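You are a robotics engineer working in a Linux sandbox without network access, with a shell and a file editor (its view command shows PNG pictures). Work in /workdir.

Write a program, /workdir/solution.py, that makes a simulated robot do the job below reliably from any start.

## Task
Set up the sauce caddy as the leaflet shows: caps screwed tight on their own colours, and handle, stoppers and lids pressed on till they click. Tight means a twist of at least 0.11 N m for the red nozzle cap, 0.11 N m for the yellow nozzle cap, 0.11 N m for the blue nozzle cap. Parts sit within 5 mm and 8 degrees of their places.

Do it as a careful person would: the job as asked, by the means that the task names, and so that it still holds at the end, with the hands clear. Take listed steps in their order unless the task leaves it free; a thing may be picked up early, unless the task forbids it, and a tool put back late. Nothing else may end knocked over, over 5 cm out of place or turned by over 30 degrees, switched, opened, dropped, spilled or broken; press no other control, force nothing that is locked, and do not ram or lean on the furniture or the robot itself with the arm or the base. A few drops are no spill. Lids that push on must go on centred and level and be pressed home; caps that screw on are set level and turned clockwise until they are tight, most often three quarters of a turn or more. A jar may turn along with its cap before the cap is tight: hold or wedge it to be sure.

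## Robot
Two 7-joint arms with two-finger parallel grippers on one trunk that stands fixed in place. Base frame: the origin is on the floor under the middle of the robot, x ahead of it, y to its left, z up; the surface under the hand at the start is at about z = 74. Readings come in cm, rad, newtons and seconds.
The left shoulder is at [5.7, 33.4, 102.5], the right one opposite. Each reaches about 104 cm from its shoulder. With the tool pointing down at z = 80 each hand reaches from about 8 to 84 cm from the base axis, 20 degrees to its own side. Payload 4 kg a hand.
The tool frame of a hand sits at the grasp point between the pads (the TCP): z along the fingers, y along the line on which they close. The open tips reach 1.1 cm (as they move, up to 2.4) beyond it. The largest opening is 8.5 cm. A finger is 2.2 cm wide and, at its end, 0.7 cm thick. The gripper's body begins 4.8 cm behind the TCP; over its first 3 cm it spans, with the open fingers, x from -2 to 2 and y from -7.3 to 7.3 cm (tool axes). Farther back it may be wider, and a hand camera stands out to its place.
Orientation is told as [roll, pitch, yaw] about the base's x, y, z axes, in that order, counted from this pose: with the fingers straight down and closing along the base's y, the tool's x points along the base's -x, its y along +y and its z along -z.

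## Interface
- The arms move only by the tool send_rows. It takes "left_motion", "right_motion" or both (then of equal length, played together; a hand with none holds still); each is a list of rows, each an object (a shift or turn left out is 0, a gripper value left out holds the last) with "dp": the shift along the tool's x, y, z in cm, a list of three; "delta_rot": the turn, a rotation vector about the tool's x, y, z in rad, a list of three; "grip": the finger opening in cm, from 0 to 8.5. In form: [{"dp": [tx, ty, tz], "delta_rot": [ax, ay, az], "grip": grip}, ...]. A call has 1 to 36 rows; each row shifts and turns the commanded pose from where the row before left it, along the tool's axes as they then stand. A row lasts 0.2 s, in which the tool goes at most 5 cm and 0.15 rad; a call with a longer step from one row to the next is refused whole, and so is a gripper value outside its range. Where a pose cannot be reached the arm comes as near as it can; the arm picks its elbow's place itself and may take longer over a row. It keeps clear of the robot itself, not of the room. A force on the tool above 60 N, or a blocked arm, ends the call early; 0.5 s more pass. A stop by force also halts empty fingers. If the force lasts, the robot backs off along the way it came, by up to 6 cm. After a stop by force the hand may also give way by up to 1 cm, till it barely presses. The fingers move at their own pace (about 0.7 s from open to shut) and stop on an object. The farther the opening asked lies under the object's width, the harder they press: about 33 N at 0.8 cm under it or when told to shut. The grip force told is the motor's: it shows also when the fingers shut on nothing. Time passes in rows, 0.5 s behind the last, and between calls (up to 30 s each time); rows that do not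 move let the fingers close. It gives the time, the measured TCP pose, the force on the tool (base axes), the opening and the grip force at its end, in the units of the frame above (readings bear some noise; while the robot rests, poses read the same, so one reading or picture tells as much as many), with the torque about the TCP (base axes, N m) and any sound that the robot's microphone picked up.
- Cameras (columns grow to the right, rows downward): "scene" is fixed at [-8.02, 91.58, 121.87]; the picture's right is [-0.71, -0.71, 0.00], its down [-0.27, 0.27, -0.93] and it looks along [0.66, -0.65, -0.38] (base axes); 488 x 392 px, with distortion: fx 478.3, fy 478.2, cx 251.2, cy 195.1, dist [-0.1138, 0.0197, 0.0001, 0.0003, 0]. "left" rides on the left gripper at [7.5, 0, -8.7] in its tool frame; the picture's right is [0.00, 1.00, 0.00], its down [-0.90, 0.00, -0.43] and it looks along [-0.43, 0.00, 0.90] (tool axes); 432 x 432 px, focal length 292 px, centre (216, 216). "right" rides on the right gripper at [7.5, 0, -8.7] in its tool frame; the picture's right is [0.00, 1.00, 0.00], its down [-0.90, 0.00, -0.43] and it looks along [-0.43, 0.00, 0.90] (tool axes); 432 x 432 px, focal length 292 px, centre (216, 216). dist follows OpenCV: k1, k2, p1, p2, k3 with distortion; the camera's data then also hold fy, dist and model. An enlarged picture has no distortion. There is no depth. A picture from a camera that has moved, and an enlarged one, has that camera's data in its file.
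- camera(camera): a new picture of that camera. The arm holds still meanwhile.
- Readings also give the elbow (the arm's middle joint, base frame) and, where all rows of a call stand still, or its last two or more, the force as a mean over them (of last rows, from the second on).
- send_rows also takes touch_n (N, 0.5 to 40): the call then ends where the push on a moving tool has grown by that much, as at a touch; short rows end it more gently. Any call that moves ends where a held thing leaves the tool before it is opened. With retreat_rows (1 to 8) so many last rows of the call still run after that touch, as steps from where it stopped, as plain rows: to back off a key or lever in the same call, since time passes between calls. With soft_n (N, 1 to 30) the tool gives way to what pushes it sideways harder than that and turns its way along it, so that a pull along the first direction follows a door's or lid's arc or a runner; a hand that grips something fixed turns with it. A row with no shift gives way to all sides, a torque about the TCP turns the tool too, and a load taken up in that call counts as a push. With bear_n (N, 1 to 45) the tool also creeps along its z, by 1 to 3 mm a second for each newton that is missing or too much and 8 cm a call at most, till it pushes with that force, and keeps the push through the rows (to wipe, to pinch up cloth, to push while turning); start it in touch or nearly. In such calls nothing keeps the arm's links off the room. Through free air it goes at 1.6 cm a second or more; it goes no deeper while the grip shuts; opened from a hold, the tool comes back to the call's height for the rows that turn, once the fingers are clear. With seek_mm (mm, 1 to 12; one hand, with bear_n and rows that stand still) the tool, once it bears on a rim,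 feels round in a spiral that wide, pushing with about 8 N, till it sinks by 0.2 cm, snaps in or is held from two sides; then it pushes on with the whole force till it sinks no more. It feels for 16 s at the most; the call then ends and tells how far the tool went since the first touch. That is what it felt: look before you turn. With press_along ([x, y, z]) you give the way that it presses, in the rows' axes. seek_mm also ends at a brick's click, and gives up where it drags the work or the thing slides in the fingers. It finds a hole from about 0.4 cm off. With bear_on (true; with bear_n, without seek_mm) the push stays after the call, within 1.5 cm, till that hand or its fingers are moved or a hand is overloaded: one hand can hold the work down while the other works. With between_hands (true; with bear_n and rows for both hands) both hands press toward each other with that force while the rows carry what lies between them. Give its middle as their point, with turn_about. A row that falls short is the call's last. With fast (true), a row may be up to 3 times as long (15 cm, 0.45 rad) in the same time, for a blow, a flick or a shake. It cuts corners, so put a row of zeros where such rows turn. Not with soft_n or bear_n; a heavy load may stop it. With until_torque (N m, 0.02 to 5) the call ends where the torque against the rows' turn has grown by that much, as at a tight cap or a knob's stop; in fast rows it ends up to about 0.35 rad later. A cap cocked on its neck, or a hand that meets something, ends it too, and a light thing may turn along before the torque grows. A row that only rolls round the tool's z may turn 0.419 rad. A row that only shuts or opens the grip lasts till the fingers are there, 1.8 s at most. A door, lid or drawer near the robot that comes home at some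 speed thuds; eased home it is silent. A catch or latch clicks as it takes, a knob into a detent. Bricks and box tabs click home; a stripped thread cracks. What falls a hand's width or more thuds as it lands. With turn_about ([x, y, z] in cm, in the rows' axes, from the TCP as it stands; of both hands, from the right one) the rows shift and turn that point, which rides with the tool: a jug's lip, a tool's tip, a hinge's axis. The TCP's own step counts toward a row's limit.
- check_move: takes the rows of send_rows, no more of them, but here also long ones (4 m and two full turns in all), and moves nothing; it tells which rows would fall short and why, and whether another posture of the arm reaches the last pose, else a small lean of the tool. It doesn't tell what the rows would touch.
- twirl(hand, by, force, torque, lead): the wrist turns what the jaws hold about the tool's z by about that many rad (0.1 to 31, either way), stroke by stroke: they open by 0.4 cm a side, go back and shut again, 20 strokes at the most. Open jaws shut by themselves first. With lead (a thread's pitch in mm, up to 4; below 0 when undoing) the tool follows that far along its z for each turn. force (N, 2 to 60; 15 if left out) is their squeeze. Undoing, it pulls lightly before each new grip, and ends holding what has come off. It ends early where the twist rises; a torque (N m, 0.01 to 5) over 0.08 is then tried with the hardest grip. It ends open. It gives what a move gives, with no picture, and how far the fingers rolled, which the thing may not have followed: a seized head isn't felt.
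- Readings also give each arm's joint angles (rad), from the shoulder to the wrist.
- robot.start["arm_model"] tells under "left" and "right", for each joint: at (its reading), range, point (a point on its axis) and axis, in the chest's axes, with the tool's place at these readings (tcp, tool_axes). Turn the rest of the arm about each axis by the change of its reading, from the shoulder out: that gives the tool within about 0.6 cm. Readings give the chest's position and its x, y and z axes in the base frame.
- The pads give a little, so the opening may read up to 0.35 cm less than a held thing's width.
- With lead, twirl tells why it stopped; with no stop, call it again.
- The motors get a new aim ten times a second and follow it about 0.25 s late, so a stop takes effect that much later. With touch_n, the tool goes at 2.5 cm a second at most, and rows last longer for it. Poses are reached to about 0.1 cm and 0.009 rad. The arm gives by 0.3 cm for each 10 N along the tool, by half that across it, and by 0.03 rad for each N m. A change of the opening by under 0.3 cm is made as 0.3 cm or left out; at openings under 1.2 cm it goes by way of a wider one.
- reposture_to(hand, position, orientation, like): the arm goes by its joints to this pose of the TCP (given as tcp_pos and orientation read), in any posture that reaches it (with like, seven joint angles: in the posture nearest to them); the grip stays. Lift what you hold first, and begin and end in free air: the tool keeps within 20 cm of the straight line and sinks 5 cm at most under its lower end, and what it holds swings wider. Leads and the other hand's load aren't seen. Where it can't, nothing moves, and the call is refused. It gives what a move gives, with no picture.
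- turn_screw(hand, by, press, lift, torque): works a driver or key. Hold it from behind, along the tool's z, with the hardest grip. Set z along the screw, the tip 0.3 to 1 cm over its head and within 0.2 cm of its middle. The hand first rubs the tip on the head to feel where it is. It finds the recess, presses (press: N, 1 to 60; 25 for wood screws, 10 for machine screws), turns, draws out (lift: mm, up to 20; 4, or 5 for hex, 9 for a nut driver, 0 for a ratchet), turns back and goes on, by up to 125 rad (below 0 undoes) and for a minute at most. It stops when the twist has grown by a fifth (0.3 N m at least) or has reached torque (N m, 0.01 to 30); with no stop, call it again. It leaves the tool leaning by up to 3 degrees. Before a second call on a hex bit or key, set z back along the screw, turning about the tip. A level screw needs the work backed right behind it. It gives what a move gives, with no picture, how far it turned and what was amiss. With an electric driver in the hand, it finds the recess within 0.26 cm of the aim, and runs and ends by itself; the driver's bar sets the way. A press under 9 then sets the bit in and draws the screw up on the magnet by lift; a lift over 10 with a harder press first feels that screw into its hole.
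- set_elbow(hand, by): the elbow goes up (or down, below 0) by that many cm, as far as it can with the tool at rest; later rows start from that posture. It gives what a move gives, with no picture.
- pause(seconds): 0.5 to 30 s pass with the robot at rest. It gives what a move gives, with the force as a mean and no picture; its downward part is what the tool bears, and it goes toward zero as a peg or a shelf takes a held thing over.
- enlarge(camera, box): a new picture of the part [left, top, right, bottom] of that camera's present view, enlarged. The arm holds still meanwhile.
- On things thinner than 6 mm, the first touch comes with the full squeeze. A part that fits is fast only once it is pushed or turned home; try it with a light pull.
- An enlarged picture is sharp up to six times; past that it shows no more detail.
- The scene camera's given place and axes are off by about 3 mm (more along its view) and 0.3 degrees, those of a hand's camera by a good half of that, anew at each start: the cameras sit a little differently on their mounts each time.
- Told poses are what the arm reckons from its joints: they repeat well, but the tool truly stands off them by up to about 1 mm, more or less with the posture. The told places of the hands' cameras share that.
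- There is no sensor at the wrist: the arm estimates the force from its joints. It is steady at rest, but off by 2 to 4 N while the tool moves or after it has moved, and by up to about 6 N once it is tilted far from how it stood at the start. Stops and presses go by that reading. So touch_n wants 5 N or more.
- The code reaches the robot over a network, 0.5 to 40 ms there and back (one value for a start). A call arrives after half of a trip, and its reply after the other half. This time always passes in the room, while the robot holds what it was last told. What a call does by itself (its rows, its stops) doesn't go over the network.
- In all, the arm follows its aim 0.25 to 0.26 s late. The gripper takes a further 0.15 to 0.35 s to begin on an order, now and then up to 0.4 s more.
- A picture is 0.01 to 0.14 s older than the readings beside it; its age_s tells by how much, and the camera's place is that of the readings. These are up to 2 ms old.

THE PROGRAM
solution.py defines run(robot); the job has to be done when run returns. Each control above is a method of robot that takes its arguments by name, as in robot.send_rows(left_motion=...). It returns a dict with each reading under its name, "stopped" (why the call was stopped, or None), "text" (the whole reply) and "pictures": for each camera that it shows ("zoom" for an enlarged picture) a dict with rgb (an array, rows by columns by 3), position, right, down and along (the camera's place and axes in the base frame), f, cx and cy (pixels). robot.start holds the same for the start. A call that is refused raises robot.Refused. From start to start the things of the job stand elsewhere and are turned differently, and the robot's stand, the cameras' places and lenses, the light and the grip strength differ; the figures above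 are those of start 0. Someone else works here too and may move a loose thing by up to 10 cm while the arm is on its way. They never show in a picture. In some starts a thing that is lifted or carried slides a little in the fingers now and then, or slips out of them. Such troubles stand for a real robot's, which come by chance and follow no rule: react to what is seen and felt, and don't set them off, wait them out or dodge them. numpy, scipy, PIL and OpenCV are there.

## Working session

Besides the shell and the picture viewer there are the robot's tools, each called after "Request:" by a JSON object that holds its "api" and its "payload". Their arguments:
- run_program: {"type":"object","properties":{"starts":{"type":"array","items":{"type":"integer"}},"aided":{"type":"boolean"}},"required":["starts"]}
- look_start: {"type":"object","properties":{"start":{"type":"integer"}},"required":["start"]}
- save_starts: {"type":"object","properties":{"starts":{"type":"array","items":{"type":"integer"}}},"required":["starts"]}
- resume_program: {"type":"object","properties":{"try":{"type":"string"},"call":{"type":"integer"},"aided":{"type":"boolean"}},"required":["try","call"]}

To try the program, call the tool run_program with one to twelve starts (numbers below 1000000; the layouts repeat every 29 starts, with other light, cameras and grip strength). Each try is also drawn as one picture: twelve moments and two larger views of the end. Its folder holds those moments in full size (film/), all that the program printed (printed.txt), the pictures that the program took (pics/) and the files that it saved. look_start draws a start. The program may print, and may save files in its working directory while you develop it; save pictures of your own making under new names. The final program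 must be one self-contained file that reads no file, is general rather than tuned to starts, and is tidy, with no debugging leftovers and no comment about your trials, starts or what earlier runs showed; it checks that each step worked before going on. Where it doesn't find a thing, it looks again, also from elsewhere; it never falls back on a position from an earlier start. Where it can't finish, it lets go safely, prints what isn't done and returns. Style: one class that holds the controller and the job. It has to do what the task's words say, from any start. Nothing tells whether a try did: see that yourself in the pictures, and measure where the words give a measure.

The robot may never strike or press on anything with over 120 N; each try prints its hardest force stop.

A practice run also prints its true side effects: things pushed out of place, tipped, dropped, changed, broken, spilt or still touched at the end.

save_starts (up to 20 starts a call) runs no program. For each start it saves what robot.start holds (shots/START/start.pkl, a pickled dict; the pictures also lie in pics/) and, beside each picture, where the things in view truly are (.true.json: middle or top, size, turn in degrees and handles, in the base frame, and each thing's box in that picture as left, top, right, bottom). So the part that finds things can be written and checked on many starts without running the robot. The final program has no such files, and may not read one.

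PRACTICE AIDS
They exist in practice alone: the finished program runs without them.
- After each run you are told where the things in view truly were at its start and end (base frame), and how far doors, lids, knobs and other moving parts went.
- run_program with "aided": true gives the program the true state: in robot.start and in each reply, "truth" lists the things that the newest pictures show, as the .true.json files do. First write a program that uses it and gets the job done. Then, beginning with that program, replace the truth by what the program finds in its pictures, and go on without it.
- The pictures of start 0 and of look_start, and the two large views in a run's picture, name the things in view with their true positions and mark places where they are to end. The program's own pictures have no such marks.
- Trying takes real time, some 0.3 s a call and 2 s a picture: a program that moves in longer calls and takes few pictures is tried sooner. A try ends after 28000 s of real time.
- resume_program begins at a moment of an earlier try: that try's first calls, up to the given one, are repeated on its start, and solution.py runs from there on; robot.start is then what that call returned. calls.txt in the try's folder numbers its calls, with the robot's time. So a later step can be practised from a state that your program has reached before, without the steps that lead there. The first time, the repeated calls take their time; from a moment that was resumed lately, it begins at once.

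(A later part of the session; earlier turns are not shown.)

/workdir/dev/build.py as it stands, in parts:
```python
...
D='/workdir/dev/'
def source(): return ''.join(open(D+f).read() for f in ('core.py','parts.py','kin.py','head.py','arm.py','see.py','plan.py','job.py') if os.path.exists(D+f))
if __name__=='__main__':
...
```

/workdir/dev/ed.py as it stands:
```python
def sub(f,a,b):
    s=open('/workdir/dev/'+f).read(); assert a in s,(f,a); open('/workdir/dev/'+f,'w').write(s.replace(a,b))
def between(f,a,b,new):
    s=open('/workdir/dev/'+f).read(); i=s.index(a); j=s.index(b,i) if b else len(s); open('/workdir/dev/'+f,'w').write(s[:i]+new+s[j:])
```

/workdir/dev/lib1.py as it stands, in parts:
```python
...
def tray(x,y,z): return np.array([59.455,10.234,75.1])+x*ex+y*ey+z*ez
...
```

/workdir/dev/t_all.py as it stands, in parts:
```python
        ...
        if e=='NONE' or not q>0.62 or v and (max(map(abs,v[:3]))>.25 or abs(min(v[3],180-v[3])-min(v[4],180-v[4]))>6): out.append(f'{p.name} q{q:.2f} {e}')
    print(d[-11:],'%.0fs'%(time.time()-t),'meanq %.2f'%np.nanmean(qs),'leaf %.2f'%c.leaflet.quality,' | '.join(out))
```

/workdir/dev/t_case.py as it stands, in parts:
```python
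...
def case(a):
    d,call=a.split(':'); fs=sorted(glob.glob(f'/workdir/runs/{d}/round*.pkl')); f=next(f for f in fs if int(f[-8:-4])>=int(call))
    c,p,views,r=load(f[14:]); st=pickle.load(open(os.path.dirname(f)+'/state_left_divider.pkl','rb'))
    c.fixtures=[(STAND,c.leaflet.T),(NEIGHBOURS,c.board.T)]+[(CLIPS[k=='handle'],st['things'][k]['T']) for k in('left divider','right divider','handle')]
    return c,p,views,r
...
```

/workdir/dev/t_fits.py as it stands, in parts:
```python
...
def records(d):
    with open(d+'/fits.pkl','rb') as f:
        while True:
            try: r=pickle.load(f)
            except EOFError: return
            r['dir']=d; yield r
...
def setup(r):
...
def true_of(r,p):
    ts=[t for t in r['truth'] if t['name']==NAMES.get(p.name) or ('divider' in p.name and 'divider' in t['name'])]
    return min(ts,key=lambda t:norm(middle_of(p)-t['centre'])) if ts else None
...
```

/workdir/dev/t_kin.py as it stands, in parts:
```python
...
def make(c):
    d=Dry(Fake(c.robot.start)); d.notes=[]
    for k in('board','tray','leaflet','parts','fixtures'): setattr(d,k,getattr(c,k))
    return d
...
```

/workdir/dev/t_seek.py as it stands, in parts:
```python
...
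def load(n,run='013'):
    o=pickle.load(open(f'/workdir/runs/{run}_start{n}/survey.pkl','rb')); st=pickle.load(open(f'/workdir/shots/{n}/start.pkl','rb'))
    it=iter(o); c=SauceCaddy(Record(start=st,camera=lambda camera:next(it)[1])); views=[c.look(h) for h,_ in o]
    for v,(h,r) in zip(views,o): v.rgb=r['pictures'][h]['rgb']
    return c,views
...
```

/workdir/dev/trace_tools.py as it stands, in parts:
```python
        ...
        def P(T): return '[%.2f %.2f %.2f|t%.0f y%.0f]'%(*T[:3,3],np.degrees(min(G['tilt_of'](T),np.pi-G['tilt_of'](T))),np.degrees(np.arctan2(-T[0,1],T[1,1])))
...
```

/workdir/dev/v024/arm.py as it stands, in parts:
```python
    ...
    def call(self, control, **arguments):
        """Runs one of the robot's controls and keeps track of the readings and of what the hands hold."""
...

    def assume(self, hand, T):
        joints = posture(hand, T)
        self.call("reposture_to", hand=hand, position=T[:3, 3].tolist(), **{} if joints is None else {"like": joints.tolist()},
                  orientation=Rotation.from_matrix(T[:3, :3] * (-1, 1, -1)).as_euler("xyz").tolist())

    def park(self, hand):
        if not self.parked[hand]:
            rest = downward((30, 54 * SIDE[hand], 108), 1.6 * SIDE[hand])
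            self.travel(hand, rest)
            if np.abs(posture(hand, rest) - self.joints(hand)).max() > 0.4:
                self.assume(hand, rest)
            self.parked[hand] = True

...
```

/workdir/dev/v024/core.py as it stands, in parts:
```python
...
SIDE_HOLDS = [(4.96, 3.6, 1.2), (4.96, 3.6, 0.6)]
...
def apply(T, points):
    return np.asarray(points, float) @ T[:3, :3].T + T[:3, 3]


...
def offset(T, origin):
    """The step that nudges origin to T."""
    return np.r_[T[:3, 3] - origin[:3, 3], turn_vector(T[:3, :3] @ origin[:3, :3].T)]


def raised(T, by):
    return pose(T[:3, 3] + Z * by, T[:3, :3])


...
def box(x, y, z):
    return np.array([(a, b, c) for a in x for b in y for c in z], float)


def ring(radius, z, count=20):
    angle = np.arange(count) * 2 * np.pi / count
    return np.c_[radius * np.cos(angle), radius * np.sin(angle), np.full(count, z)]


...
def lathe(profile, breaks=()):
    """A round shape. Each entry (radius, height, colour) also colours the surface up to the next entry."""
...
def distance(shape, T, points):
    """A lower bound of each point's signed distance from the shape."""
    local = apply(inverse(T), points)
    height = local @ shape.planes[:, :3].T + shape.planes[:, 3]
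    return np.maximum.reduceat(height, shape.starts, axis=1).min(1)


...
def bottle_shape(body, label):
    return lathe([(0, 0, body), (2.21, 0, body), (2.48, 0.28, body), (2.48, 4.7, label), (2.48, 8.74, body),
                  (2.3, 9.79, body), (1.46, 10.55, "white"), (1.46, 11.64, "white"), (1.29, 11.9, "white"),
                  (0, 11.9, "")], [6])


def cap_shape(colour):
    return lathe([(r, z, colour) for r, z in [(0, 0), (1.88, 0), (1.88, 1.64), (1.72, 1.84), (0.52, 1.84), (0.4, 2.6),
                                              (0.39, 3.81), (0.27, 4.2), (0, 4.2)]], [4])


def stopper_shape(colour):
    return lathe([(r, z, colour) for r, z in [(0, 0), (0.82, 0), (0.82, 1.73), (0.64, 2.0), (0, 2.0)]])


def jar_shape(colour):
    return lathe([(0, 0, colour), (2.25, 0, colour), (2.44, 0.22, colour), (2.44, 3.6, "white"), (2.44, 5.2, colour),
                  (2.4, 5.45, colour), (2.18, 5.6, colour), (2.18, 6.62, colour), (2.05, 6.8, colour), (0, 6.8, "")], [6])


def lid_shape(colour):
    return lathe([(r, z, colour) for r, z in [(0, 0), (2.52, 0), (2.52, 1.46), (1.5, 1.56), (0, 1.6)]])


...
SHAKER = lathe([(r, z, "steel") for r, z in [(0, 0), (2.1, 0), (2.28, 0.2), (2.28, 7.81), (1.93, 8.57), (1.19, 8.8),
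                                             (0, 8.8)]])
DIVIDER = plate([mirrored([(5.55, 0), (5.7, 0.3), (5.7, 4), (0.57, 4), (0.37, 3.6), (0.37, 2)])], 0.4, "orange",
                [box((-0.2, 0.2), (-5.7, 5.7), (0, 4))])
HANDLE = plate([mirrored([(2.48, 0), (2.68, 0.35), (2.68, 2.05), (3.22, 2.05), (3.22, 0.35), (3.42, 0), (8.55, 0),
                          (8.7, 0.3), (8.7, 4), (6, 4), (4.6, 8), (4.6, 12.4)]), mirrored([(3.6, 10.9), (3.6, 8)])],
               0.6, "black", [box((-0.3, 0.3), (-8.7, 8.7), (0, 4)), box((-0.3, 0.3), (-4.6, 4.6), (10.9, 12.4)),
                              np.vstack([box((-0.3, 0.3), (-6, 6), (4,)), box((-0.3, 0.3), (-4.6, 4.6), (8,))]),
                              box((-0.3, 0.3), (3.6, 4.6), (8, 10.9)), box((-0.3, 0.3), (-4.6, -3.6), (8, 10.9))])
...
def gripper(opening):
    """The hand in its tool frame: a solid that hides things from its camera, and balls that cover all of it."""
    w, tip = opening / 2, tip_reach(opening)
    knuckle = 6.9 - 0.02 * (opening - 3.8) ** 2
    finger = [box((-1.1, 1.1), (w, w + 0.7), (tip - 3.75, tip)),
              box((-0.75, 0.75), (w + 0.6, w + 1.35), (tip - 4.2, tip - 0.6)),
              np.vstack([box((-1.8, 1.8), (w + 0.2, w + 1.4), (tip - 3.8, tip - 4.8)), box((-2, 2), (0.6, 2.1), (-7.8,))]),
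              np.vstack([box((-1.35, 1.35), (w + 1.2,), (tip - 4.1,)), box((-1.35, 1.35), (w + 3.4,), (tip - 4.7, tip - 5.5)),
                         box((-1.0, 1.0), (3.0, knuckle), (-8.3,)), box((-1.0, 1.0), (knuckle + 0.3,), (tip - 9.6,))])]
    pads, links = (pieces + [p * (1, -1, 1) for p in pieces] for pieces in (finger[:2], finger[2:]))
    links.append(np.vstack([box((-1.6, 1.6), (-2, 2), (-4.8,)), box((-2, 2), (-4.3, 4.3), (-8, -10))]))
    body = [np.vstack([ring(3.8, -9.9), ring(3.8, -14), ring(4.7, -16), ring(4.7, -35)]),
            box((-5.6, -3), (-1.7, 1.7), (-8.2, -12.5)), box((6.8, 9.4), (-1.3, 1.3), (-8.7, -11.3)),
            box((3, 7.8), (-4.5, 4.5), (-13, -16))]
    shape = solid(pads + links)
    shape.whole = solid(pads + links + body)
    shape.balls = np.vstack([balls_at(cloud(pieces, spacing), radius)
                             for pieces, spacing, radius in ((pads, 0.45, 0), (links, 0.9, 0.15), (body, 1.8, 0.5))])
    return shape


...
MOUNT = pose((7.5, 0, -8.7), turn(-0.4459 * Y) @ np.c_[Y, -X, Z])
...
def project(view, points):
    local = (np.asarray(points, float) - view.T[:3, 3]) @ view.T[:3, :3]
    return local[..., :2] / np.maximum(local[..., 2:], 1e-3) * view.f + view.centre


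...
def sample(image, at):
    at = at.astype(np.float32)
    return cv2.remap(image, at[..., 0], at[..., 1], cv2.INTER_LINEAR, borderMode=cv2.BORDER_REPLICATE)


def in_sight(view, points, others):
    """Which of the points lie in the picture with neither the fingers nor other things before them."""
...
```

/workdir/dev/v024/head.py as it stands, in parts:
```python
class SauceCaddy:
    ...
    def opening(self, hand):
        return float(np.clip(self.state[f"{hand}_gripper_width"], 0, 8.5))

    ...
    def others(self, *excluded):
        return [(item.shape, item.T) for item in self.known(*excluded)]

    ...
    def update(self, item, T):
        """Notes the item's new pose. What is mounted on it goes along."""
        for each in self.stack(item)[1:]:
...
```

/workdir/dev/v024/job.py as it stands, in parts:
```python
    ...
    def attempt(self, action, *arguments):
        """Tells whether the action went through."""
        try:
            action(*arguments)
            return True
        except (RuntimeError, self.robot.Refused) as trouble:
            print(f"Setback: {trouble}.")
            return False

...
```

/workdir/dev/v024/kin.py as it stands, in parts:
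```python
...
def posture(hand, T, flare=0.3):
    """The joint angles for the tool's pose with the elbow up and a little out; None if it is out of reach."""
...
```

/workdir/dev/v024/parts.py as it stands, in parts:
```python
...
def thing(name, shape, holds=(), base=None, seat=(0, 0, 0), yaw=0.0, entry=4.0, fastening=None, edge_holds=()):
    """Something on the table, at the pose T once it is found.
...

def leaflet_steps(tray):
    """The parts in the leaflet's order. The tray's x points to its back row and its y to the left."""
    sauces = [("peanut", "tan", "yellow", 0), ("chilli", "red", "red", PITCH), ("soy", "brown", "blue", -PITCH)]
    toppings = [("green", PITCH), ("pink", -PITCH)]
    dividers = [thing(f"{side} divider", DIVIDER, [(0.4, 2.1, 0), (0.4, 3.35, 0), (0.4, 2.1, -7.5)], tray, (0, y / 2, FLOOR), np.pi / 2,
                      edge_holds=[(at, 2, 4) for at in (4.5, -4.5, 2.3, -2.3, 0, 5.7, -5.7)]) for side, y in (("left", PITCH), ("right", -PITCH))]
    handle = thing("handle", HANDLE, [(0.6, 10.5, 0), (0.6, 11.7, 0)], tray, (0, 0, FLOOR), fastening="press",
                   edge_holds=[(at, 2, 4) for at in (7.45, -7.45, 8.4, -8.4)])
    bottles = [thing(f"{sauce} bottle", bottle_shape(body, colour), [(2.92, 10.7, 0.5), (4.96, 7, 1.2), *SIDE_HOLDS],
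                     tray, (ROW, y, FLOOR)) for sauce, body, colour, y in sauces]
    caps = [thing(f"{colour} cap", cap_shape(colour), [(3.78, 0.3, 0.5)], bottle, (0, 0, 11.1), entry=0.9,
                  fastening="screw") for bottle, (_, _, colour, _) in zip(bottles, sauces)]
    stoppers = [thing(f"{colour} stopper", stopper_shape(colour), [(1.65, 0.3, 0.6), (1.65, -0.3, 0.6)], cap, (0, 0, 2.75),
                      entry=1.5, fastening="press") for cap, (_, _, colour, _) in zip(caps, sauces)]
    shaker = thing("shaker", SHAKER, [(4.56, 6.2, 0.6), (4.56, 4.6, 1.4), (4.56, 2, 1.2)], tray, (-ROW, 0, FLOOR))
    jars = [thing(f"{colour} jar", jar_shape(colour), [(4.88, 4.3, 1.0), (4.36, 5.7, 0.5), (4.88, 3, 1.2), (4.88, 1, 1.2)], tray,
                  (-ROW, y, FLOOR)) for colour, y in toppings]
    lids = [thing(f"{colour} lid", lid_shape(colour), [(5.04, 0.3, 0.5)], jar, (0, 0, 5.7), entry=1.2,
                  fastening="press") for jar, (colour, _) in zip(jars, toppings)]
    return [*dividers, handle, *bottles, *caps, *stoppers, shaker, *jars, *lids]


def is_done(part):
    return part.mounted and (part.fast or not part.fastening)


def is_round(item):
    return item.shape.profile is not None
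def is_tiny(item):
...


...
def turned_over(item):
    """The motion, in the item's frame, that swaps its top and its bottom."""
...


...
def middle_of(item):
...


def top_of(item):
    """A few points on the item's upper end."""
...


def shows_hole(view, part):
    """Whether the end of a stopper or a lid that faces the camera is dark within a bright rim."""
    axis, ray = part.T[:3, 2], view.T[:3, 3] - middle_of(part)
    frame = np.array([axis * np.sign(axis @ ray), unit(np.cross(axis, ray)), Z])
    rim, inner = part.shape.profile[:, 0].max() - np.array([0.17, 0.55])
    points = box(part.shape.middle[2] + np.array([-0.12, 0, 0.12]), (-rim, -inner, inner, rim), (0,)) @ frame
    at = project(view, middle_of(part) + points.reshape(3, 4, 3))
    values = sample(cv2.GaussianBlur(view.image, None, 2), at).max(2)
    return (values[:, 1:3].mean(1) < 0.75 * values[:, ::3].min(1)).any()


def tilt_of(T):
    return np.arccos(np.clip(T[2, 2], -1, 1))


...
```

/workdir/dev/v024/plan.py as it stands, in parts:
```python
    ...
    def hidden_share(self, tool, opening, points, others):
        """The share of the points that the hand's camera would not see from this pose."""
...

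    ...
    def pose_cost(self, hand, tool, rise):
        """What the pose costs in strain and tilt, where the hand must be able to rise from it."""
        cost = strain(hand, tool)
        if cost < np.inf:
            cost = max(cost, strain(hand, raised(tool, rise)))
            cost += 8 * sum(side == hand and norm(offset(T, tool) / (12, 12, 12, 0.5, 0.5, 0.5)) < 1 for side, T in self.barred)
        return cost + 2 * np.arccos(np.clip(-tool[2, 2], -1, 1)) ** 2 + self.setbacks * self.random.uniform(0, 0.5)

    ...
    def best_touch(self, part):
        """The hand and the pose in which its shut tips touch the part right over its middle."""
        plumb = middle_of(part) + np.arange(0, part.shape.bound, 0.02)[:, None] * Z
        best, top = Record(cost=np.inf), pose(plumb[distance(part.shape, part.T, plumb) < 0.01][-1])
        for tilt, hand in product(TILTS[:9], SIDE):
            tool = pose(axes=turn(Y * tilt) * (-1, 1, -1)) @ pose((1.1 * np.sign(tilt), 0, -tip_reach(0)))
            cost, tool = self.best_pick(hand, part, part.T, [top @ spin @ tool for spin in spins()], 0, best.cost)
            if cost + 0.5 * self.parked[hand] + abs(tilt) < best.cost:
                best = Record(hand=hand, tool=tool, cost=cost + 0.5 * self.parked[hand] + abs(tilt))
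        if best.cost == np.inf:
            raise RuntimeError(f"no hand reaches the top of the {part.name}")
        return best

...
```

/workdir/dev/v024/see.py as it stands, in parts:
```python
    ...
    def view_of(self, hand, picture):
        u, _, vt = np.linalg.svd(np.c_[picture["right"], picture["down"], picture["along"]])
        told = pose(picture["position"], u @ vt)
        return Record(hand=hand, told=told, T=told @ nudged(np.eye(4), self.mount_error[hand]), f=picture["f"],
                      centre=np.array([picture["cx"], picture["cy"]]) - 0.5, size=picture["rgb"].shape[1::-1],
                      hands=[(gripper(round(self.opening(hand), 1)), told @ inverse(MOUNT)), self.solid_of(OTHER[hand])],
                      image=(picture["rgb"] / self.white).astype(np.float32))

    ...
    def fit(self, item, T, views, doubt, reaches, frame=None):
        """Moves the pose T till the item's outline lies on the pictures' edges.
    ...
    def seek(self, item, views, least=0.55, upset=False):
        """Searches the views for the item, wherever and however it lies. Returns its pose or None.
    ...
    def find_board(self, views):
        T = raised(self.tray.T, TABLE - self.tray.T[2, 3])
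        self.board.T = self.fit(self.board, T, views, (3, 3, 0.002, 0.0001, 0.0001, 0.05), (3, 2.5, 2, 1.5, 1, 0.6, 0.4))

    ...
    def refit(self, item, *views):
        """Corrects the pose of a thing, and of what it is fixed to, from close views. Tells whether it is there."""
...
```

View /tmp/v.png

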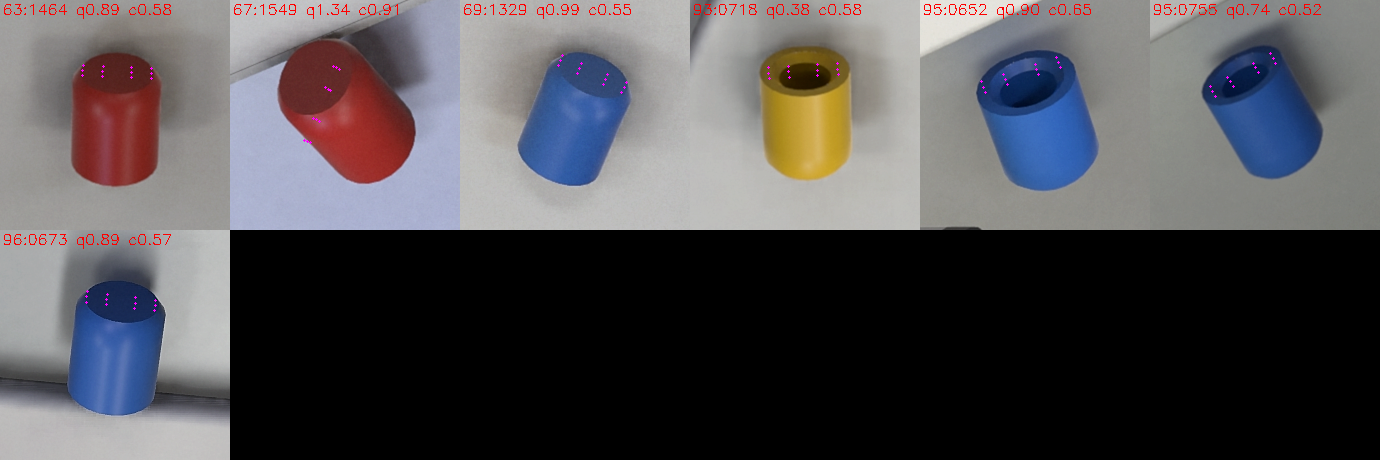

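```bash
cd /workdir && cat > /tmp/r.py <<'E'
import sys; sys.path.insert(0,'/workdir/dev')
from t_fits import *
import glob
def ratio(view,part,cut,blur):
    axes, radius = part.T[:3, :3], part.shape.profile[:, 0].max() - cut
    end = part.shape.middle[2] * np.sign(axes[:, 2] @ (view.T[:3, 3] - middle_of(part)))
    disc = np.vstack([ring(radius * share, end) for share in (0.4, 0.7, 0.9, 1)])
    discs = disc + box(*[np.arange(-0.36, 0.4, 0.06)] * 2, (0,))[:, None]
    values = sample(cv2.GaussianBlur(view.image, None, blur), project(view, middle_of(part) + discs @ axes.T)).max(2)
    dark, bright = np.percentile(values, (10, 90), axis=1)
    return (dark / bright).max()
G={}; opts=[.25,.28,.32]
for d in sorted(glob.glob('/workdir/runs/023_start*'))+sorted(glob.glob('/workdir/runs/024_start*')):
    for r in records(d):
        if r['kind']=='refit' and 'lid' in r['arg']:
            c,v,p=setup(r)
            if 'lid' not in p.name: continue
            if not c.refit(p,v) or in_sight(v,apply(p.T,p.skin),[]).mean()<.95: continue
            t=true_of(r,p); G.setdefault(('lid',bool(t and t['tilt']>90)),[]).append([ratio(v,p,o,.7) for o in opts])
for f in glob.glob('/workdir/runs/0*/zoom*.pkl'):
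    r=pickle.load(open(f,'rb')); v=Record(**r['view'],image=(r['image']/100).astype(np.float32)); p=Record(shape=stopper_shape('red'),T=r['T'])
    a=[ratio(v,p,o,2) for o in opts]; k=bool(shows_hole(v,p) or 'start95/zoom0652' in f); G.setdefault(('stopper',k),[]).append(a)
    if .7<a[1]<.93: print(f[-26:],k,np.round(a,2))
for k,a in G.items(): a=np.array(a); print(k,len(a),a.min(0).round(2),a.max(0).round(2))
E
OMP_NUM_THREADS=1 python3 /tmp/r.py
```

```text
s/023_start67/zoom1549.pkl False [0.7  0.79 0.91]
s/024_start95/zoom0652.pkl True [0.7  0.71 0.7 ]
s/024_start96/zoom0673.pkl False [0.91 0.92 0.93]
('lid', False) 63 [0.74 0.74 0.75] [0.96 0.96 0.96]
('lid', True) 18 [0.35 0.35 0.35] [0.55 0.55 0.55]
('stopper', False) 76 [0.7  0.79 0.91] [1. 1. 1.]
('stopper', True) 9 [0.44 0.46 0.47] [0.7  0.71 0.7 ]
```

```bash
cd /workdir/dev && python3 - <<'E'
from ed import *
between('parts.py','def shows_hole','def tilt_of','''def shows_hole(view, part):
    """Whether the end of a stopper or a lid that faces the camera lacks an evenly lit disc."""
    axes, radius = part.T[:3, :3], part.shape.profile[:, 0].max() - 0.32
    end = part.shape.middle[2] * np.sign(axes[:, 2] @ (view.T[:3, 3] - middle_of(part)))
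    disc = np.vstack([ring(radius * share, end) for share in (0.4, 0.7, 0.9, 1)])
    discs = disc + box(*[np.linspace(-0.36, 0.36, 13)] * 2, (0,))[:, None]
    values = sample(cv2.GaussianBlur(view.image, None, 2), project(view, middle_of(part) + discs @ axes.T)).max(2)
    dark, bright = np.percentile(values, (10, 90), axis=1)
    return (dark < (0.83 if is_tiny(part) else 0.65) * bright).all()


''')
sub('plan.py','''            if cost + 0.5 * self.parked[hand] + abs(tilt) < best.cost:
                best = Record(hand=hand, tool=tool, cost=cost + 0.5 * self.parked[hand] + abs(tilt))''','''            cost += 0.5 * self.parked[hand] + 5 * abs(tilt)
            if cost < best.cost:
                best = Record(hand=hand, tool=tool, cost=cost)''')
E
python3 build.py; awk 'length>120{print FILENAME":"FNR": "$0}' core.py parts.py kin.py head.py arm.py see.py plan.py job.py; cat build.py; head -12 built.py; grep -n "\.quality" *.py | grep -v "^built\|^good\|^see_old" | cut -c1-110
```

```text
1885 lines
core.py:247:                   (2.4, 5.45, colour), (2.18, 5.6, colour), (2.18, 6.62, colour), (2.05, 6.8, colour), (0, 6.8, "")], [6])
core.py:292:               np.vstack([box((-1.8, 1.8), (w + 0.2, w + 1.4), (tip - 3.8, tip - 4.8)), box((-2, 2), (0.6, 2.1), (-7.8,))]),
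core.py:293:               np.vstack([box((-1.35, 1.35), (w + 1.2,), (tip - 4.1,)), box((-1.35, 1.35), (w + 3.4,), (tip - 4.7, tip - 5.5)),
core.py:412:         return Record(points=points, gradient=points, **dict.fromkeys(("shift", "weight", "confirmed", "say"), np.zeros(0)))
core.py:440:     return Record(points=points, gradient=across * scale[:, None], shift=shift, weight=weight, confirmed=confirmed, say=say)
parts.py:21:     dividers = [thing(f"{side} divider", DIVIDER, [(0.4, 2.1, 0), (0.4, 3.35, 0), (0.4, 2.1, -7.5)], tray, (0, y / 2, FLOOR), np.pi / 2,
parts.py:22:                       edge_holds=[(at, 2, 4) for at in (4.5, -4.5, 2.3, -2.3, 0, 5.7, -5.7)]) for side, y in (("left", PITCH), ("right", -PITCH))]
parts.py:29:     stoppers = [thing(f"{colour} stopper", stopper_shape(colour), [(1.65, 0.3, 0.6), (1.65, -0.3, 0.6)], cap, (0, 0, 2.75),
parts.py:32:     jars = [thing(f"{colour} jar", jar_shape(colour), [(4.88, 4.3, 1.0), (4.36, 5.7, 0.5), (4.88, 3, 1.2), (4.88, 1, 1.2)], tray,
arm.py:154:         self.call("reposture_to", hand=hand, position=T[:3, 3].tolist(), **{} if joints is None else {"like": joints.tolist()},
see.py:9:                       hands=[(gripper(round(self.opening(hand), 1)), told @ inverse(MOUNT)), self.solid_of(OTHER[hand])],
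see.py:201:             options.append((self.pose_cost(hand, tool, 0) + 0.5 * self.parked[hand] + 9 * (hidden - facing), hand, tool))
see.py:228:         self.board.T = self.fit(self.board, T, views, (3, 3, 0.002, 0.0001, 0.0001, 0.05), (3, 2.5, 2, 1.5, 1, 0.6, 0.4))
plan.py:26:             cost += 8 * sum(side == hand and norm(offset(T, tool) / (12, 12, 12, 0.5, 0.5, 0.5)) < 1 for side, T in self.barred)
plan.py:31:         return (0.8,) if part.mounted or distance(self.tray.shape, self.tray.T, [middle_of(part)])[0] < 2 else (1.7, 0.8)
plan.py:71:                 cost += 2 * self.hidden_share(hover, width, apply(hover @ local, top_of(part)), self.others(*carried)) ** 2
plan.py:92:             holds = [(width, low + norm(cap.T[:3, 3] - part.T[:3, 3]), bite) for width, low, bite in cap.holds] + SIDE_HOLDS
plan.py:202:         worth = np.minimum(room, 9) - 0.15 * np.abs(spots[:, 1] - self.tray.T[1, 3] / 2) - 0.1 * np.abs(spots[:, 0] - 52)
import sys,os
D='/workdir/dev/'
def source(): return ''.join(open(D+f).read() for f in ('core.py','parts.py','kin.py','head.py','arm.py','see.py','plan.py','job.py') if os.path.exists(D+f))
if __name__=='__main__':
    s=source(); open(D+'built.py','w').write(s)
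    if len(sys.argv)>1: open('/workdir/solution.py','w').write(s+(open(D+sys.argv[1]).read() if sys.argv[1]!='final' else ''))
    print(len(s.split('\n')),'lines')
from functools import lru_cache
from itertools import product
from types import SimpleNamespace as Record

import cv2
import numpy as np
from numpy.linalg import inv as inverse, norm
from scipy.spatial import ConvexHull
from scipy.spatial.transform import Rotation

X, Y, Z = np.eye(3)
TABLE, BOARD, FLOOR = 74.0, 74.8, 0.4
see.py:191:        item.quality = quality
see.py:238:        self.leaflet.quality, T = max(found, key=lambda pair: pair[0])
t_all.py:13:    print(d[-11:],'%.0fs'%(time.time()-t),'meanq %.2f'%np.nanmean(qs),'leaf %.2f'%c.leaflet.qualit
t_case.py:19:    print(a,p.name,'q%.2f'%p.quality,middle_of(p).round(1),round(np.degrees(tilt_of(T))),ts,s,'%.
t_leaf.py:11:    print(n,L[:3,3].round(1),np.degrees(np.arctan2(-L[0,1],L[1,1])).round(1),round(c.leaflet.qual
t_seek.py:20:    print(n,'tray',round(c.tray.quality,2),'board',b[[0,1,5]].round(2),'leaflet',round(c.leaflet.
t_seek.py:21:    print(' | '.join(f"{p.name} q{p.quality:.2f} {err(p,T)}" for p in c.parts))
t_seek.py:27:        if p.T is not None: p.quality=c.match(p,p.T,c.clearest(p,p.T,views,6))
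trace_tools.py:68:                elif n=='seek': out(f'= seek {a[0].name} q{a[0].quality:.2f}',F(r),err(G['Re
```

```bash
cd /workdir/dev && python3 - <<'E'
from ed import *
sub('core.py','from functools import lru_cache\n','''"""Sets up the sauce caddy as its leaflet shows.

Things are found by fitting their outlines to the hand cameras' pictures. Grasps and routes are chosen with a model
of the arms and of what stands on the table. Lengths are in cm, angles in rad and poses are 4 x 4 matrices.
"""
from functools import lru_cache
''')
between('core.py','X, Y, Z = np.eye(3)','TILTS = ','''X, Y, Z = np.eye(3)
SIDE, OTHER = {"left": 1, "right": -1}, {"left": "right", "right": "left"}

TABLE, BOARD, FLOOR = 74.0, 74.8, 0.4  # tops of the table and the board, thickness of the tray's floor
ROW, PITCH = 3.05, 5.9  # the tray's cells, from its middle
BOARD_SIZE = 15.5, 42  # half of each side
WORK_AREA = (-20, -58), (36, 60)  # corners in the board's frame
LEAD, CAP_HOME = 0.33, 10.62  # the thread's pitch, a tight cap's height on its bottle
TIGHT = 0.2  # N m, the twist asked for with a margin

UPPER_ARM, FOREARM, WRIST, REACH = 42.08, 31.43, 31.0, 72.8
CRUISE, STANDOFF = 92.5, 8.0  # a height above everything, the distance for a last look before a grasp
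HUB = np.array([42, 22, 111.0])  # free air for the left hand, mirrored for the right
STATIONS = np.array([(6, 10, 0.25), (-6, 38, 0.25), (-2, 42, 1.6), (-5, 20, 1.6), (-7, 12, 3.2), (8, 36, 2.9)])
STOP_COST = 3  # of setting a part down or handing it over on the way
''')
between('core.py','def jar_shape','def lid_shape','''def jar_shape(colour):
    return lathe([(0, 0, colour), (2.25, 0, colour), (2.44, 0.22, colour), (2.44, 3.6, "white"), (2.44, 5.2, colour),
                  (2.4, 5.45, colour), (2.18, 5.6, colour), (2.18, 6.62, colour), (2.05, 6.8, colour),
                  (0, 6.8, "")], [6])


''')
between('core.py','              np.vstack([box((-1.8, 1.8)','    pads, links','''              np.vstack([box((-1.8, 1.8), (w + 0.2, w + 1.4), (tip - 3.8, tip - 4.8)),
                         box((-2, 2), (0.6, 2.1), (-7.8,))]),
              np.vstack([box((-1.35, 1.35), (w + 1.2,), (tip - 4.1,)),
                         box((-1.35, 1.35), (w + 3.4,), (tip - 4.7, tip - 5.5)),
                         box((-1.0, 1.0), (3.0, knuckle), (-8.3,)), box((-1.0, 1.0), (knuckle + 0.3,), (tip - 9.6,))])]
''')
sub('core.py','''        return Record(points=points, gradient=points, **dict.fromkeys(("shift", "weight", "confirmed", "say"), np.zeros(0)))''',
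'''        none = np.zeros(0)
        return Record(points=points, gradient=points, shift=none, weight=none, confirmed=none, say=none)''')
sub('core.py','''    return Record(points=points, gradient=across * scale[:, None], shift=shift, weight=weight, confirmed=confirmed, say=say)''',
'''    gradient = across * scale[:, None]
    return Record(points=points, gradient=gradient, shift=shift, weight=weight, confirmed=confirmed, say=say)''')
between('parts.py','def leaflet_steps','def is_done','''def leaflet_steps(tray):
    """The parts in the leaflet's order. The tray's x points to its back row and its y to the left."""
    dividers, bottles, caps, stoppers, jars, lids = [], [], [], [], [], []
    for side, y in (("left", PITCH / 2), ("right", -PITCH / 2)):
        dividers.append(thing(f"{side} divider", DIVIDER, [(0.4, 2.1, 0), (0.4, 3.35, 0), (0.4, 2.1, -7.5)],
                              tray, (0, y, FLOOR), yaw=np.pi / 2,
                              edge_holds=[(at, 2, 4) for at in (4.5, -4.5, 2.3, -2.3, 0, 5.7, -5.7)]))
    handle = thing("handle", HANDLE, [(0.6, 10.5, 0), (0.6, 11.7, 0)], tray, (0, 0, FLOOR), fastening="press",
                   edge_holds=[(at, 2, 4) for at in (7.45, -7.45, 8.4, -8.4)])
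    for sauce, body, colour, y in (("peanut", "tan", "yellow", 0), ("chilli", "red", "red", PITCH),
                                   ("soy", "brown", "blue", -PITCH)):
        bottles.append(thing(f"{sauce} bottle", bottle_shape(body, colour),
                             [(2.92, 10.7, 0.5), (4.96, 7, 1.2), *SIDE_HOLDS], tray, (ROW, y, FLOOR)))
        caps.append(thing(f"{colour} cap", cap_shape(colour), [(3.78, 0.3, 0.5)],
                          bottles[-1], (0, 0, 11.1), entry=0.9, fastening="screw"))
        stoppers.append(thing(f"{colour} stopper", stopper_shape(colour), [(1.65, 0.3, 0.6), (1.65, -0.3, 0.6)],
                              caps[-1], (0, 0, 2.75), entry=1.5, fastening="press"))
    shaker = thing("shaker", SHAKER, [(4.56, 6.2, 0.6), (4.56, 4.6, 1.4), (4.56, 2, 1.2)], tray, (-ROW, 0, FLOOR))
    for colour, y in (("green", PITCH), ("pink", -PITCH)):
        jars.append(thing(f"{colour} jar", jar_shape(colour),
                          [(4.88, 4.3, 1.0), (4.36, 5.7, 0.5), (4.88, 3, 1.2), (4.88, 1, 1.2)], tray, (-ROW, y, FLOOR)))
        lids.append(thing(f"{colour} lid", lid_shape(colour), [(5.04, 0.3, 0.5)],
                          jars[-1], (0, 0, 5.7), entry=1.2, fastening="press"))
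    return [*dividers, handle, *bottles, *caps, *stoppers, shaker, *jars, *lids]


''')
between('arm.py','    def assume','    def park','''    def assume(self, hand, T):
        """Goes by the joints to the pose, with the elbow up."""
        joints, angles = posture(hand, T), Rotation.from_matrix(T[:3, :3] * (-1, 1, -1)).as_euler("xyz")
        like = {} if joints is None else {"like": joints.tolist()}
        self.call("reposture_to", hand=hand, position=T[:3, 3].tolist(), orientation=angles.tolist(), **like)

''')
sub('see.py','''        return Record(hand=hand, told=told''','''        fingers = gripper(round(self.opening(hand), 1)), told @ inverse(MOUNT)
        return Record(hand=hand, told=told''')
sub('see.py',"hands=[(gripper(round(self.opening(hand), 1)), told @ inverse(MOUNT)), self.solid_of","hands=[fingers, self.solid_of")
sub('see.py','''            options.append((self.pose_cost(hand, tool, 0) + 0.5 * self.parked[hand] + 9 * (hidden - facing), hand, tool))''',
'''            cost = self.pose_cost(hand, tool, 0) + 0.5 * self.parked[hand] + 9 * (hidden - facing)
            options.append((cost, hand, tool))''')
sub('see.py','''        T = raised(self.tray.T, TABLE - self.tray.T[2, 3])
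        self.board.T = self.fit(self.board, T, views, (3, 3, 0.002, 0.0001, 0.0001, 0.05), (3,''','''        T, doubt = raised(self.tray.T, TABLE - self.tray.T[2, 3]), (3, 3, 0.002, 0.0001, 0.0001, 0.05)
        self.board.T = self.fit(self.board, T, views, doubt, (3,''')
sub('see.py','        item.quality = quality\n','')
sub('see.py','self.leaflet.quality, T =','_, T =')
sub('plan.py','''            cost += 8 * sum(side == hand and norm(offset(T, tool) / (12, 12, 12, 0.5, 0.5, 0.5)) < 1 for side, T in self.barred)''',
'''            cost += 8 * sum(norm(offset(T, tool) / (12, 12, 12, 0.5, 0.5, 0.5)) < 1
                            for side, T in self.barred if side == hand)''')
sub('plan.py','"""What the pose costs in strain and tilt, where the hand must be able to rise from it."""','"""What the pose costs in strain, in tilt and in being like one that failed. The hand must be able to rise."""')
sub('plan.py','''        return (0.8,) if part.mounted or distance(self.tray.shape, self.tray.T, [middle_of(part)])[0] < 2 else (1.7, 0.8)''',
'''        cramped = part.mounted or distance(self.tray.shape, self.tray.T, [middle_of(part)])[0] < 2
        return (0.8,) if cramped else (1.7, 0.8)''')
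sub('plan.py','''                cost += 2 * self.hidden_share(hover, width, apply(hover @ local, top_of(part)), self.others(*carried)) ** 2''',
'''                others = self.others(*carried)
                cost += 2 * self.hidden_share(hover, width, apply(hover @ local, top_of(part)), others) ** 2''')
sub('plan.py','''            holds = [(width, low + norm(cap.T[:3, 3] - part.T[:3, 3]), bite) for width, low, bite in cap.holds] + SIDE_HOLDS''',
'''            height = norm(cap.T[:3, 3] - part.T[:3, 3])
            holds = [(width, low + height, bite) for width, low, bite in cap.holds] + SIDE_HOLDS''')
sub('plan.py','''        worth = np.minimum(room, 9) - 0.15 * np.abs(spots[:, 1] - self.tray.T[1, 3] / 2) - 0.1 * np.abs(spots[:, 0] - 52)''',
'''        worth = np.minimum(room, 9) - np.abs(spots[:, :2] - (52, self.tray.T[1, 3] / 2)) @ (0.1, 0.15)''')
sub('job.py','except (RuntimeError, self.robot.Refused) as trouble','except (RuntimeError, ValueError, IndexError, self.robot.Refused) as trouble')
sub('trace_tools.py'," q{a[0].quality:.2f}","")
sub('t_case.py',"'q%.2f'%p.quality,","")
sub('t_all.py',"'leaf %.2f'%c.leaflet.quality,","")
E
python3 build.py; python3 lint.py | tail -4; OMP_NUM_THREADS=1 timeout 500 python3 t_kin.py 3 | cut -c1-300; cat > /tmp/r.py <<'E'
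import sys; sys.path.insert(0,'/workdir/dev')
from t_case import *
from t_kin import make
c,p,views,r=case('023_start73:1095'); T=c.seek(p,views,.55,True); c.update(p,T@turned_over(p)); c.robot=Record(start=pickle.load(open('/workdir/shots/0/start.pkl','rb'))); d=make(c); pk=d.pick
d.pick=lambda q,m:(d.notes.append(f'{q.name} {m.hand[0]} w{m.width:.1f} tilt{m.tilt:.2f} c{m.cost:.1f} '+('H' if m.goal is None else P(m.goal))),pk(q,m))[1]
d.park('left'); d.park('right'); t=time.time(); print(d.attempt(d.bring,p),d.robot.low,d.notes,time.time()-t)
E
OMP_NUM_THREADS=1 timeout 400 python3 /tmp/r.py
```

```text
1908 lines
undefined SIDE_HOLDS in tighten
unused globals ['y']
unused methods set()
long lines 0 120Traceback (most recent call last):
  File "/workdir/dev/t_kin.py", line 89, in <module>
    t=time.time(); d=make(scene(*map(int,a.split(':')))); built.print=lambda s:'Not' in s and d.notes.append(s); d.run(); print(a,'%.0fs'%(time.time()-t),d.robot.n,'elbow',d.robot.low,' | '.join(d.notes),flush=True)
                          ~~~~~^^^^^^^^^^^^^^^^^^^^^^^^
  File "/workdir/dev/t_dry.py", line 14, in scene
    c=SauceCaddy(Record(start=pickle.load(open(f'/workdir/shots/{n}/start.pkl','rb'))))
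  File "/workdir/dev/built.py", line 736, in __init__
    self.parts = leaflet_steps(self.tray)
                 ~~~~~~~~~~~~~^^^^^^^^^^^
  File "/workdir/dev/built.py", line 487, in leaflet_steps
    [(2.92, 10.7, 0.5), (4.96, 7, 1.2), *SIDE_HOLDS], tray, (ROW, y, FLOOR)))
                                         ^^^^^^^^^^
NameError: name 'SIDE_HOLDS' is not defined
Traceback (most recent call last):
  File "/tmp/r.py", line 4, in <module>
    c,p,views,r=case('023_start73:1095'); T=c.seek(p,views,.55,True); c.update(p,T@turned_over(p)); c.robot=Record(start=pickle.load(open('/workdir/shots/0/start.pkl','rb'))); d=make(c); pk=d.pick
                ~~~~^^^^^^^^^^^^^^^^^^^^
  File "/workdir/dev/t_case.py", line 7, in case
    c,p,views,r=load(f[14:]); st=pickle.load(open(os.path.dirname(f)+'/state_left_divider.pkl','rb'))
                ~~~~^^^^^^^^
  File "/workdir/dev/t_round.py", line 7, in load
    r=pickle.load(open(glob.glob('/workdir/runs/'+f)[0],'rb')); c=SauceCaddy(Record(start={})); c.byname={t.name:t for t in(c.board,c.leaflet,c.tray,*c.parts)}
                                                                  ~~~~~~~~~~^^^^^^^^^^^^^^^^^^
  File "/workdir/dev/built.py", line 736, in __init__
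    self.parts = leaflet_steps(self.tray)
                 ~~~~~~~~~~~~~^^^^^^^^^^^
  File "/workdir/dev/built.py", line 487, in leaflet_steps
    [(2.92, 10.7, 0.5), (4.96, 7, 1.2), *SIDE_HOLDS], tray, (ROW, y, FLOOR)))
                                         ^^^^^^^^^^
NameError: name 'SIDE_HOLDS' is not defined
```

```bash
cd /workdir/dev && grep -n "SIDE_HOLDS" *.py v024/*.py | head -20; sed -n 1,80p core.py
```

```text
built.py:487:                             [(2.92, 10.7, 0.5), (4.96, 7, 1.2), *SIDE_HOLDS], tray, (ROW, y, FLOOR)))
built.py:1397:            holds = [(width, low + height, bite) for width, low, bite in cap.holds] + SIDE_HOLDS
built.py:1776:        side = grasp(bottle, SIDE_HOLDS[0], -np.pi / 2)
built.py:1782:        self.hand_over(hand, self.close_on(helper, bottle, SIDE_HOLDS[0][0]))
good_015.py:20:SIDE_HOLDS = [(4.96, 3.6, 1.2), (4.96, 3.6, 0.6)]
good_015.py:455:    bottles = [thing(f"{sauce} bottle", bottle_shape(body, colour), [(2.92, 10.7, 0.5), (4.96, 7, 1.2), *SIDE_HOLDS],
good_015.py:1504:        side = grasp(bottle, SIDE_HOLDS[0], np.pi / 2)
good_015.py:1513:        self.hand_over(hand, self.close_on(helper, bottle, SIDE_HOLDS[0][0]))
job.py:245:        side = grasp(bottle, SIDE_HOLDS[0], -np.pi / 2)
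job.py:251:        self.hand_over(hand, self.close_on(helper, bottle, SIDE_HOLDS[0][0]))
parts.py:29:                             [(2.92, 10.7, 0.5), (4.96, 7, 1.2), *SIDE_HOLDS], tray, (ROW, y, FLOOR)))
plan.py:96:            holds = [(width, low + height, bite) for width, low, bite in cap.holds] + SIDE_HOLDS
t_dry.py:49:                    h=OTHER[m2.hand]; side=grasp(b,SIDE_HOLDS[0],-np.pi/2); off=meeting(h); st=off@inverse(side)
v024/core.py:20:SIDE_HOLDS = [(4.96, 3.6, 1.2), (4.96, 3.6, 0.6)]
v024/job.py:245:        side = grasp(bottle, SIDE_HOLDS[0], -np.pi / 2)
v024/job.py:251:        self.hand_over(hand, self.close_on(helper, bottle, SIDE_HOLDS[0][0]))
v024/parts.py:25:    bottles = [thing(f"{sauce} bottle", bottle_shape(body, colour), [(2.92, 10.7, 0.5), (4.96, 7, 1.2), *SIDE_HOLDS],
v024/plan.py:92:            holds = [(width, low + norm(cap.T[:3, 3] - part.T[:3, 3]), bite) for width, low, bite in cap.holds] + SIDE_HOLDS
"""Sets up the sauce caddy as its leaflet shows.

Things are found by fitting their outlines to the hand cameras' pictures. Grasps and routes are chosen with a model
of the arms and of what stands on the table. Lengths are in cm, angles in rad and poses are 4 x 4 matrices.
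"""
from functools import lru_cache
from itertools import product
from types import SimpleNamespace as Record

import cv2
import numpy as np
from numpy.linalg import inv as inverse, norm
from scipy.spatial import ConvexHull
from scipy.spatial.transform import Rotation

X, Y, Z = np.eye(3)
SIDE, OTHER = {"left": 1, "right": -1}, {"left": "right", "right": "left"}

TABLE, BOARD, FLOOR = 74.0, 74.8, 0.4  # tops of the table and the board, thickness of the tray's floor
ROW, PITCH = 3.05, 5.9  # the tray's cells, from its middle
BOARD_SIZE = 15.5, 42  # half of each side
WORK_AREA = (-20, -58), (36, 60)  # corners in the board's frame
LEAD, CAP_HOME = 0.33, 10.62  # the thread's pitch, a tight cap's height on its bottle
TIGHT = 0.2  # N m, the twist asked for with a margin

UPPER_ARM, FOREARM, WRIST, REACH = 42.08, 31.43, 31.0, 72.8
CRUISE, STANDOFF = 92.5, 8.0  # a height above everything, the distance for a last look before a grasp
HUB = np.array([42, 22, 111.0])  # free air for the left hand, mirrored for the right
STATIONS = np.array([(6, 10, 0.25), (-6, 38, 0.25), (-2, 42, 1.6), (-5, 20, 1.6), (-7, 12, 3.2), (8, 36, 2.9)])
STOP_COST = 3  # of setting a part down or handing it over on the way
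TILTS = [0] + [sign * tilt for tilt in (0.17, 0.35, 0.55, 0.8, 1.05, 1.3, np.pi / 2, 1.8, 2.05) for sign in (1, -1)]


# ---------------------------------------------------------------- poses

def unit(v):
    return v / np.maximum(norm(v, axis=-1, keepdims=True), 1e-9)


def turn(vector):
    return cv2.Rodrigues(np.asarray(vector, float))[0]


def turn_vector(matrix):
    return Rotation.from_matrix(matrix).as_rotvec()


def pose(position=(0, 0, 0), axes=np.eye(3)):
    T = np.eye(4)
    T[:3, :3], T[:3, 3] = axes, position
    return T


def apply(T, points):
    return np.asarray(points, float) @ T[:3, :3].T + T[:3, 3]


def nudged(T, step):
    """T shifted by step[:3] and turned about its own origin by step[3:]."""
    return pose(T[:3, 3] + step[:3], turn(step[3:]) @ T[:3, :3])


def offset(T, origin):
    """The step that nudges origin to T."""
    return np.r_[T[:3, 3] - origin[:3, 3], turn_vector(T[:3, :3] @ origin[:3, :3].T)]


def raised(T, by):
    return pose(T[:3, 3] + Z * by, T[:3, :3])


def upright(position, yaw=0.0):
    return pose(position, turn(Z * yaw))


def downward(position, yaw):
    """The pose of a hand that points straight down."""
    return pose(position, turn(Z * yaw) * (-1, 1, -1))
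```

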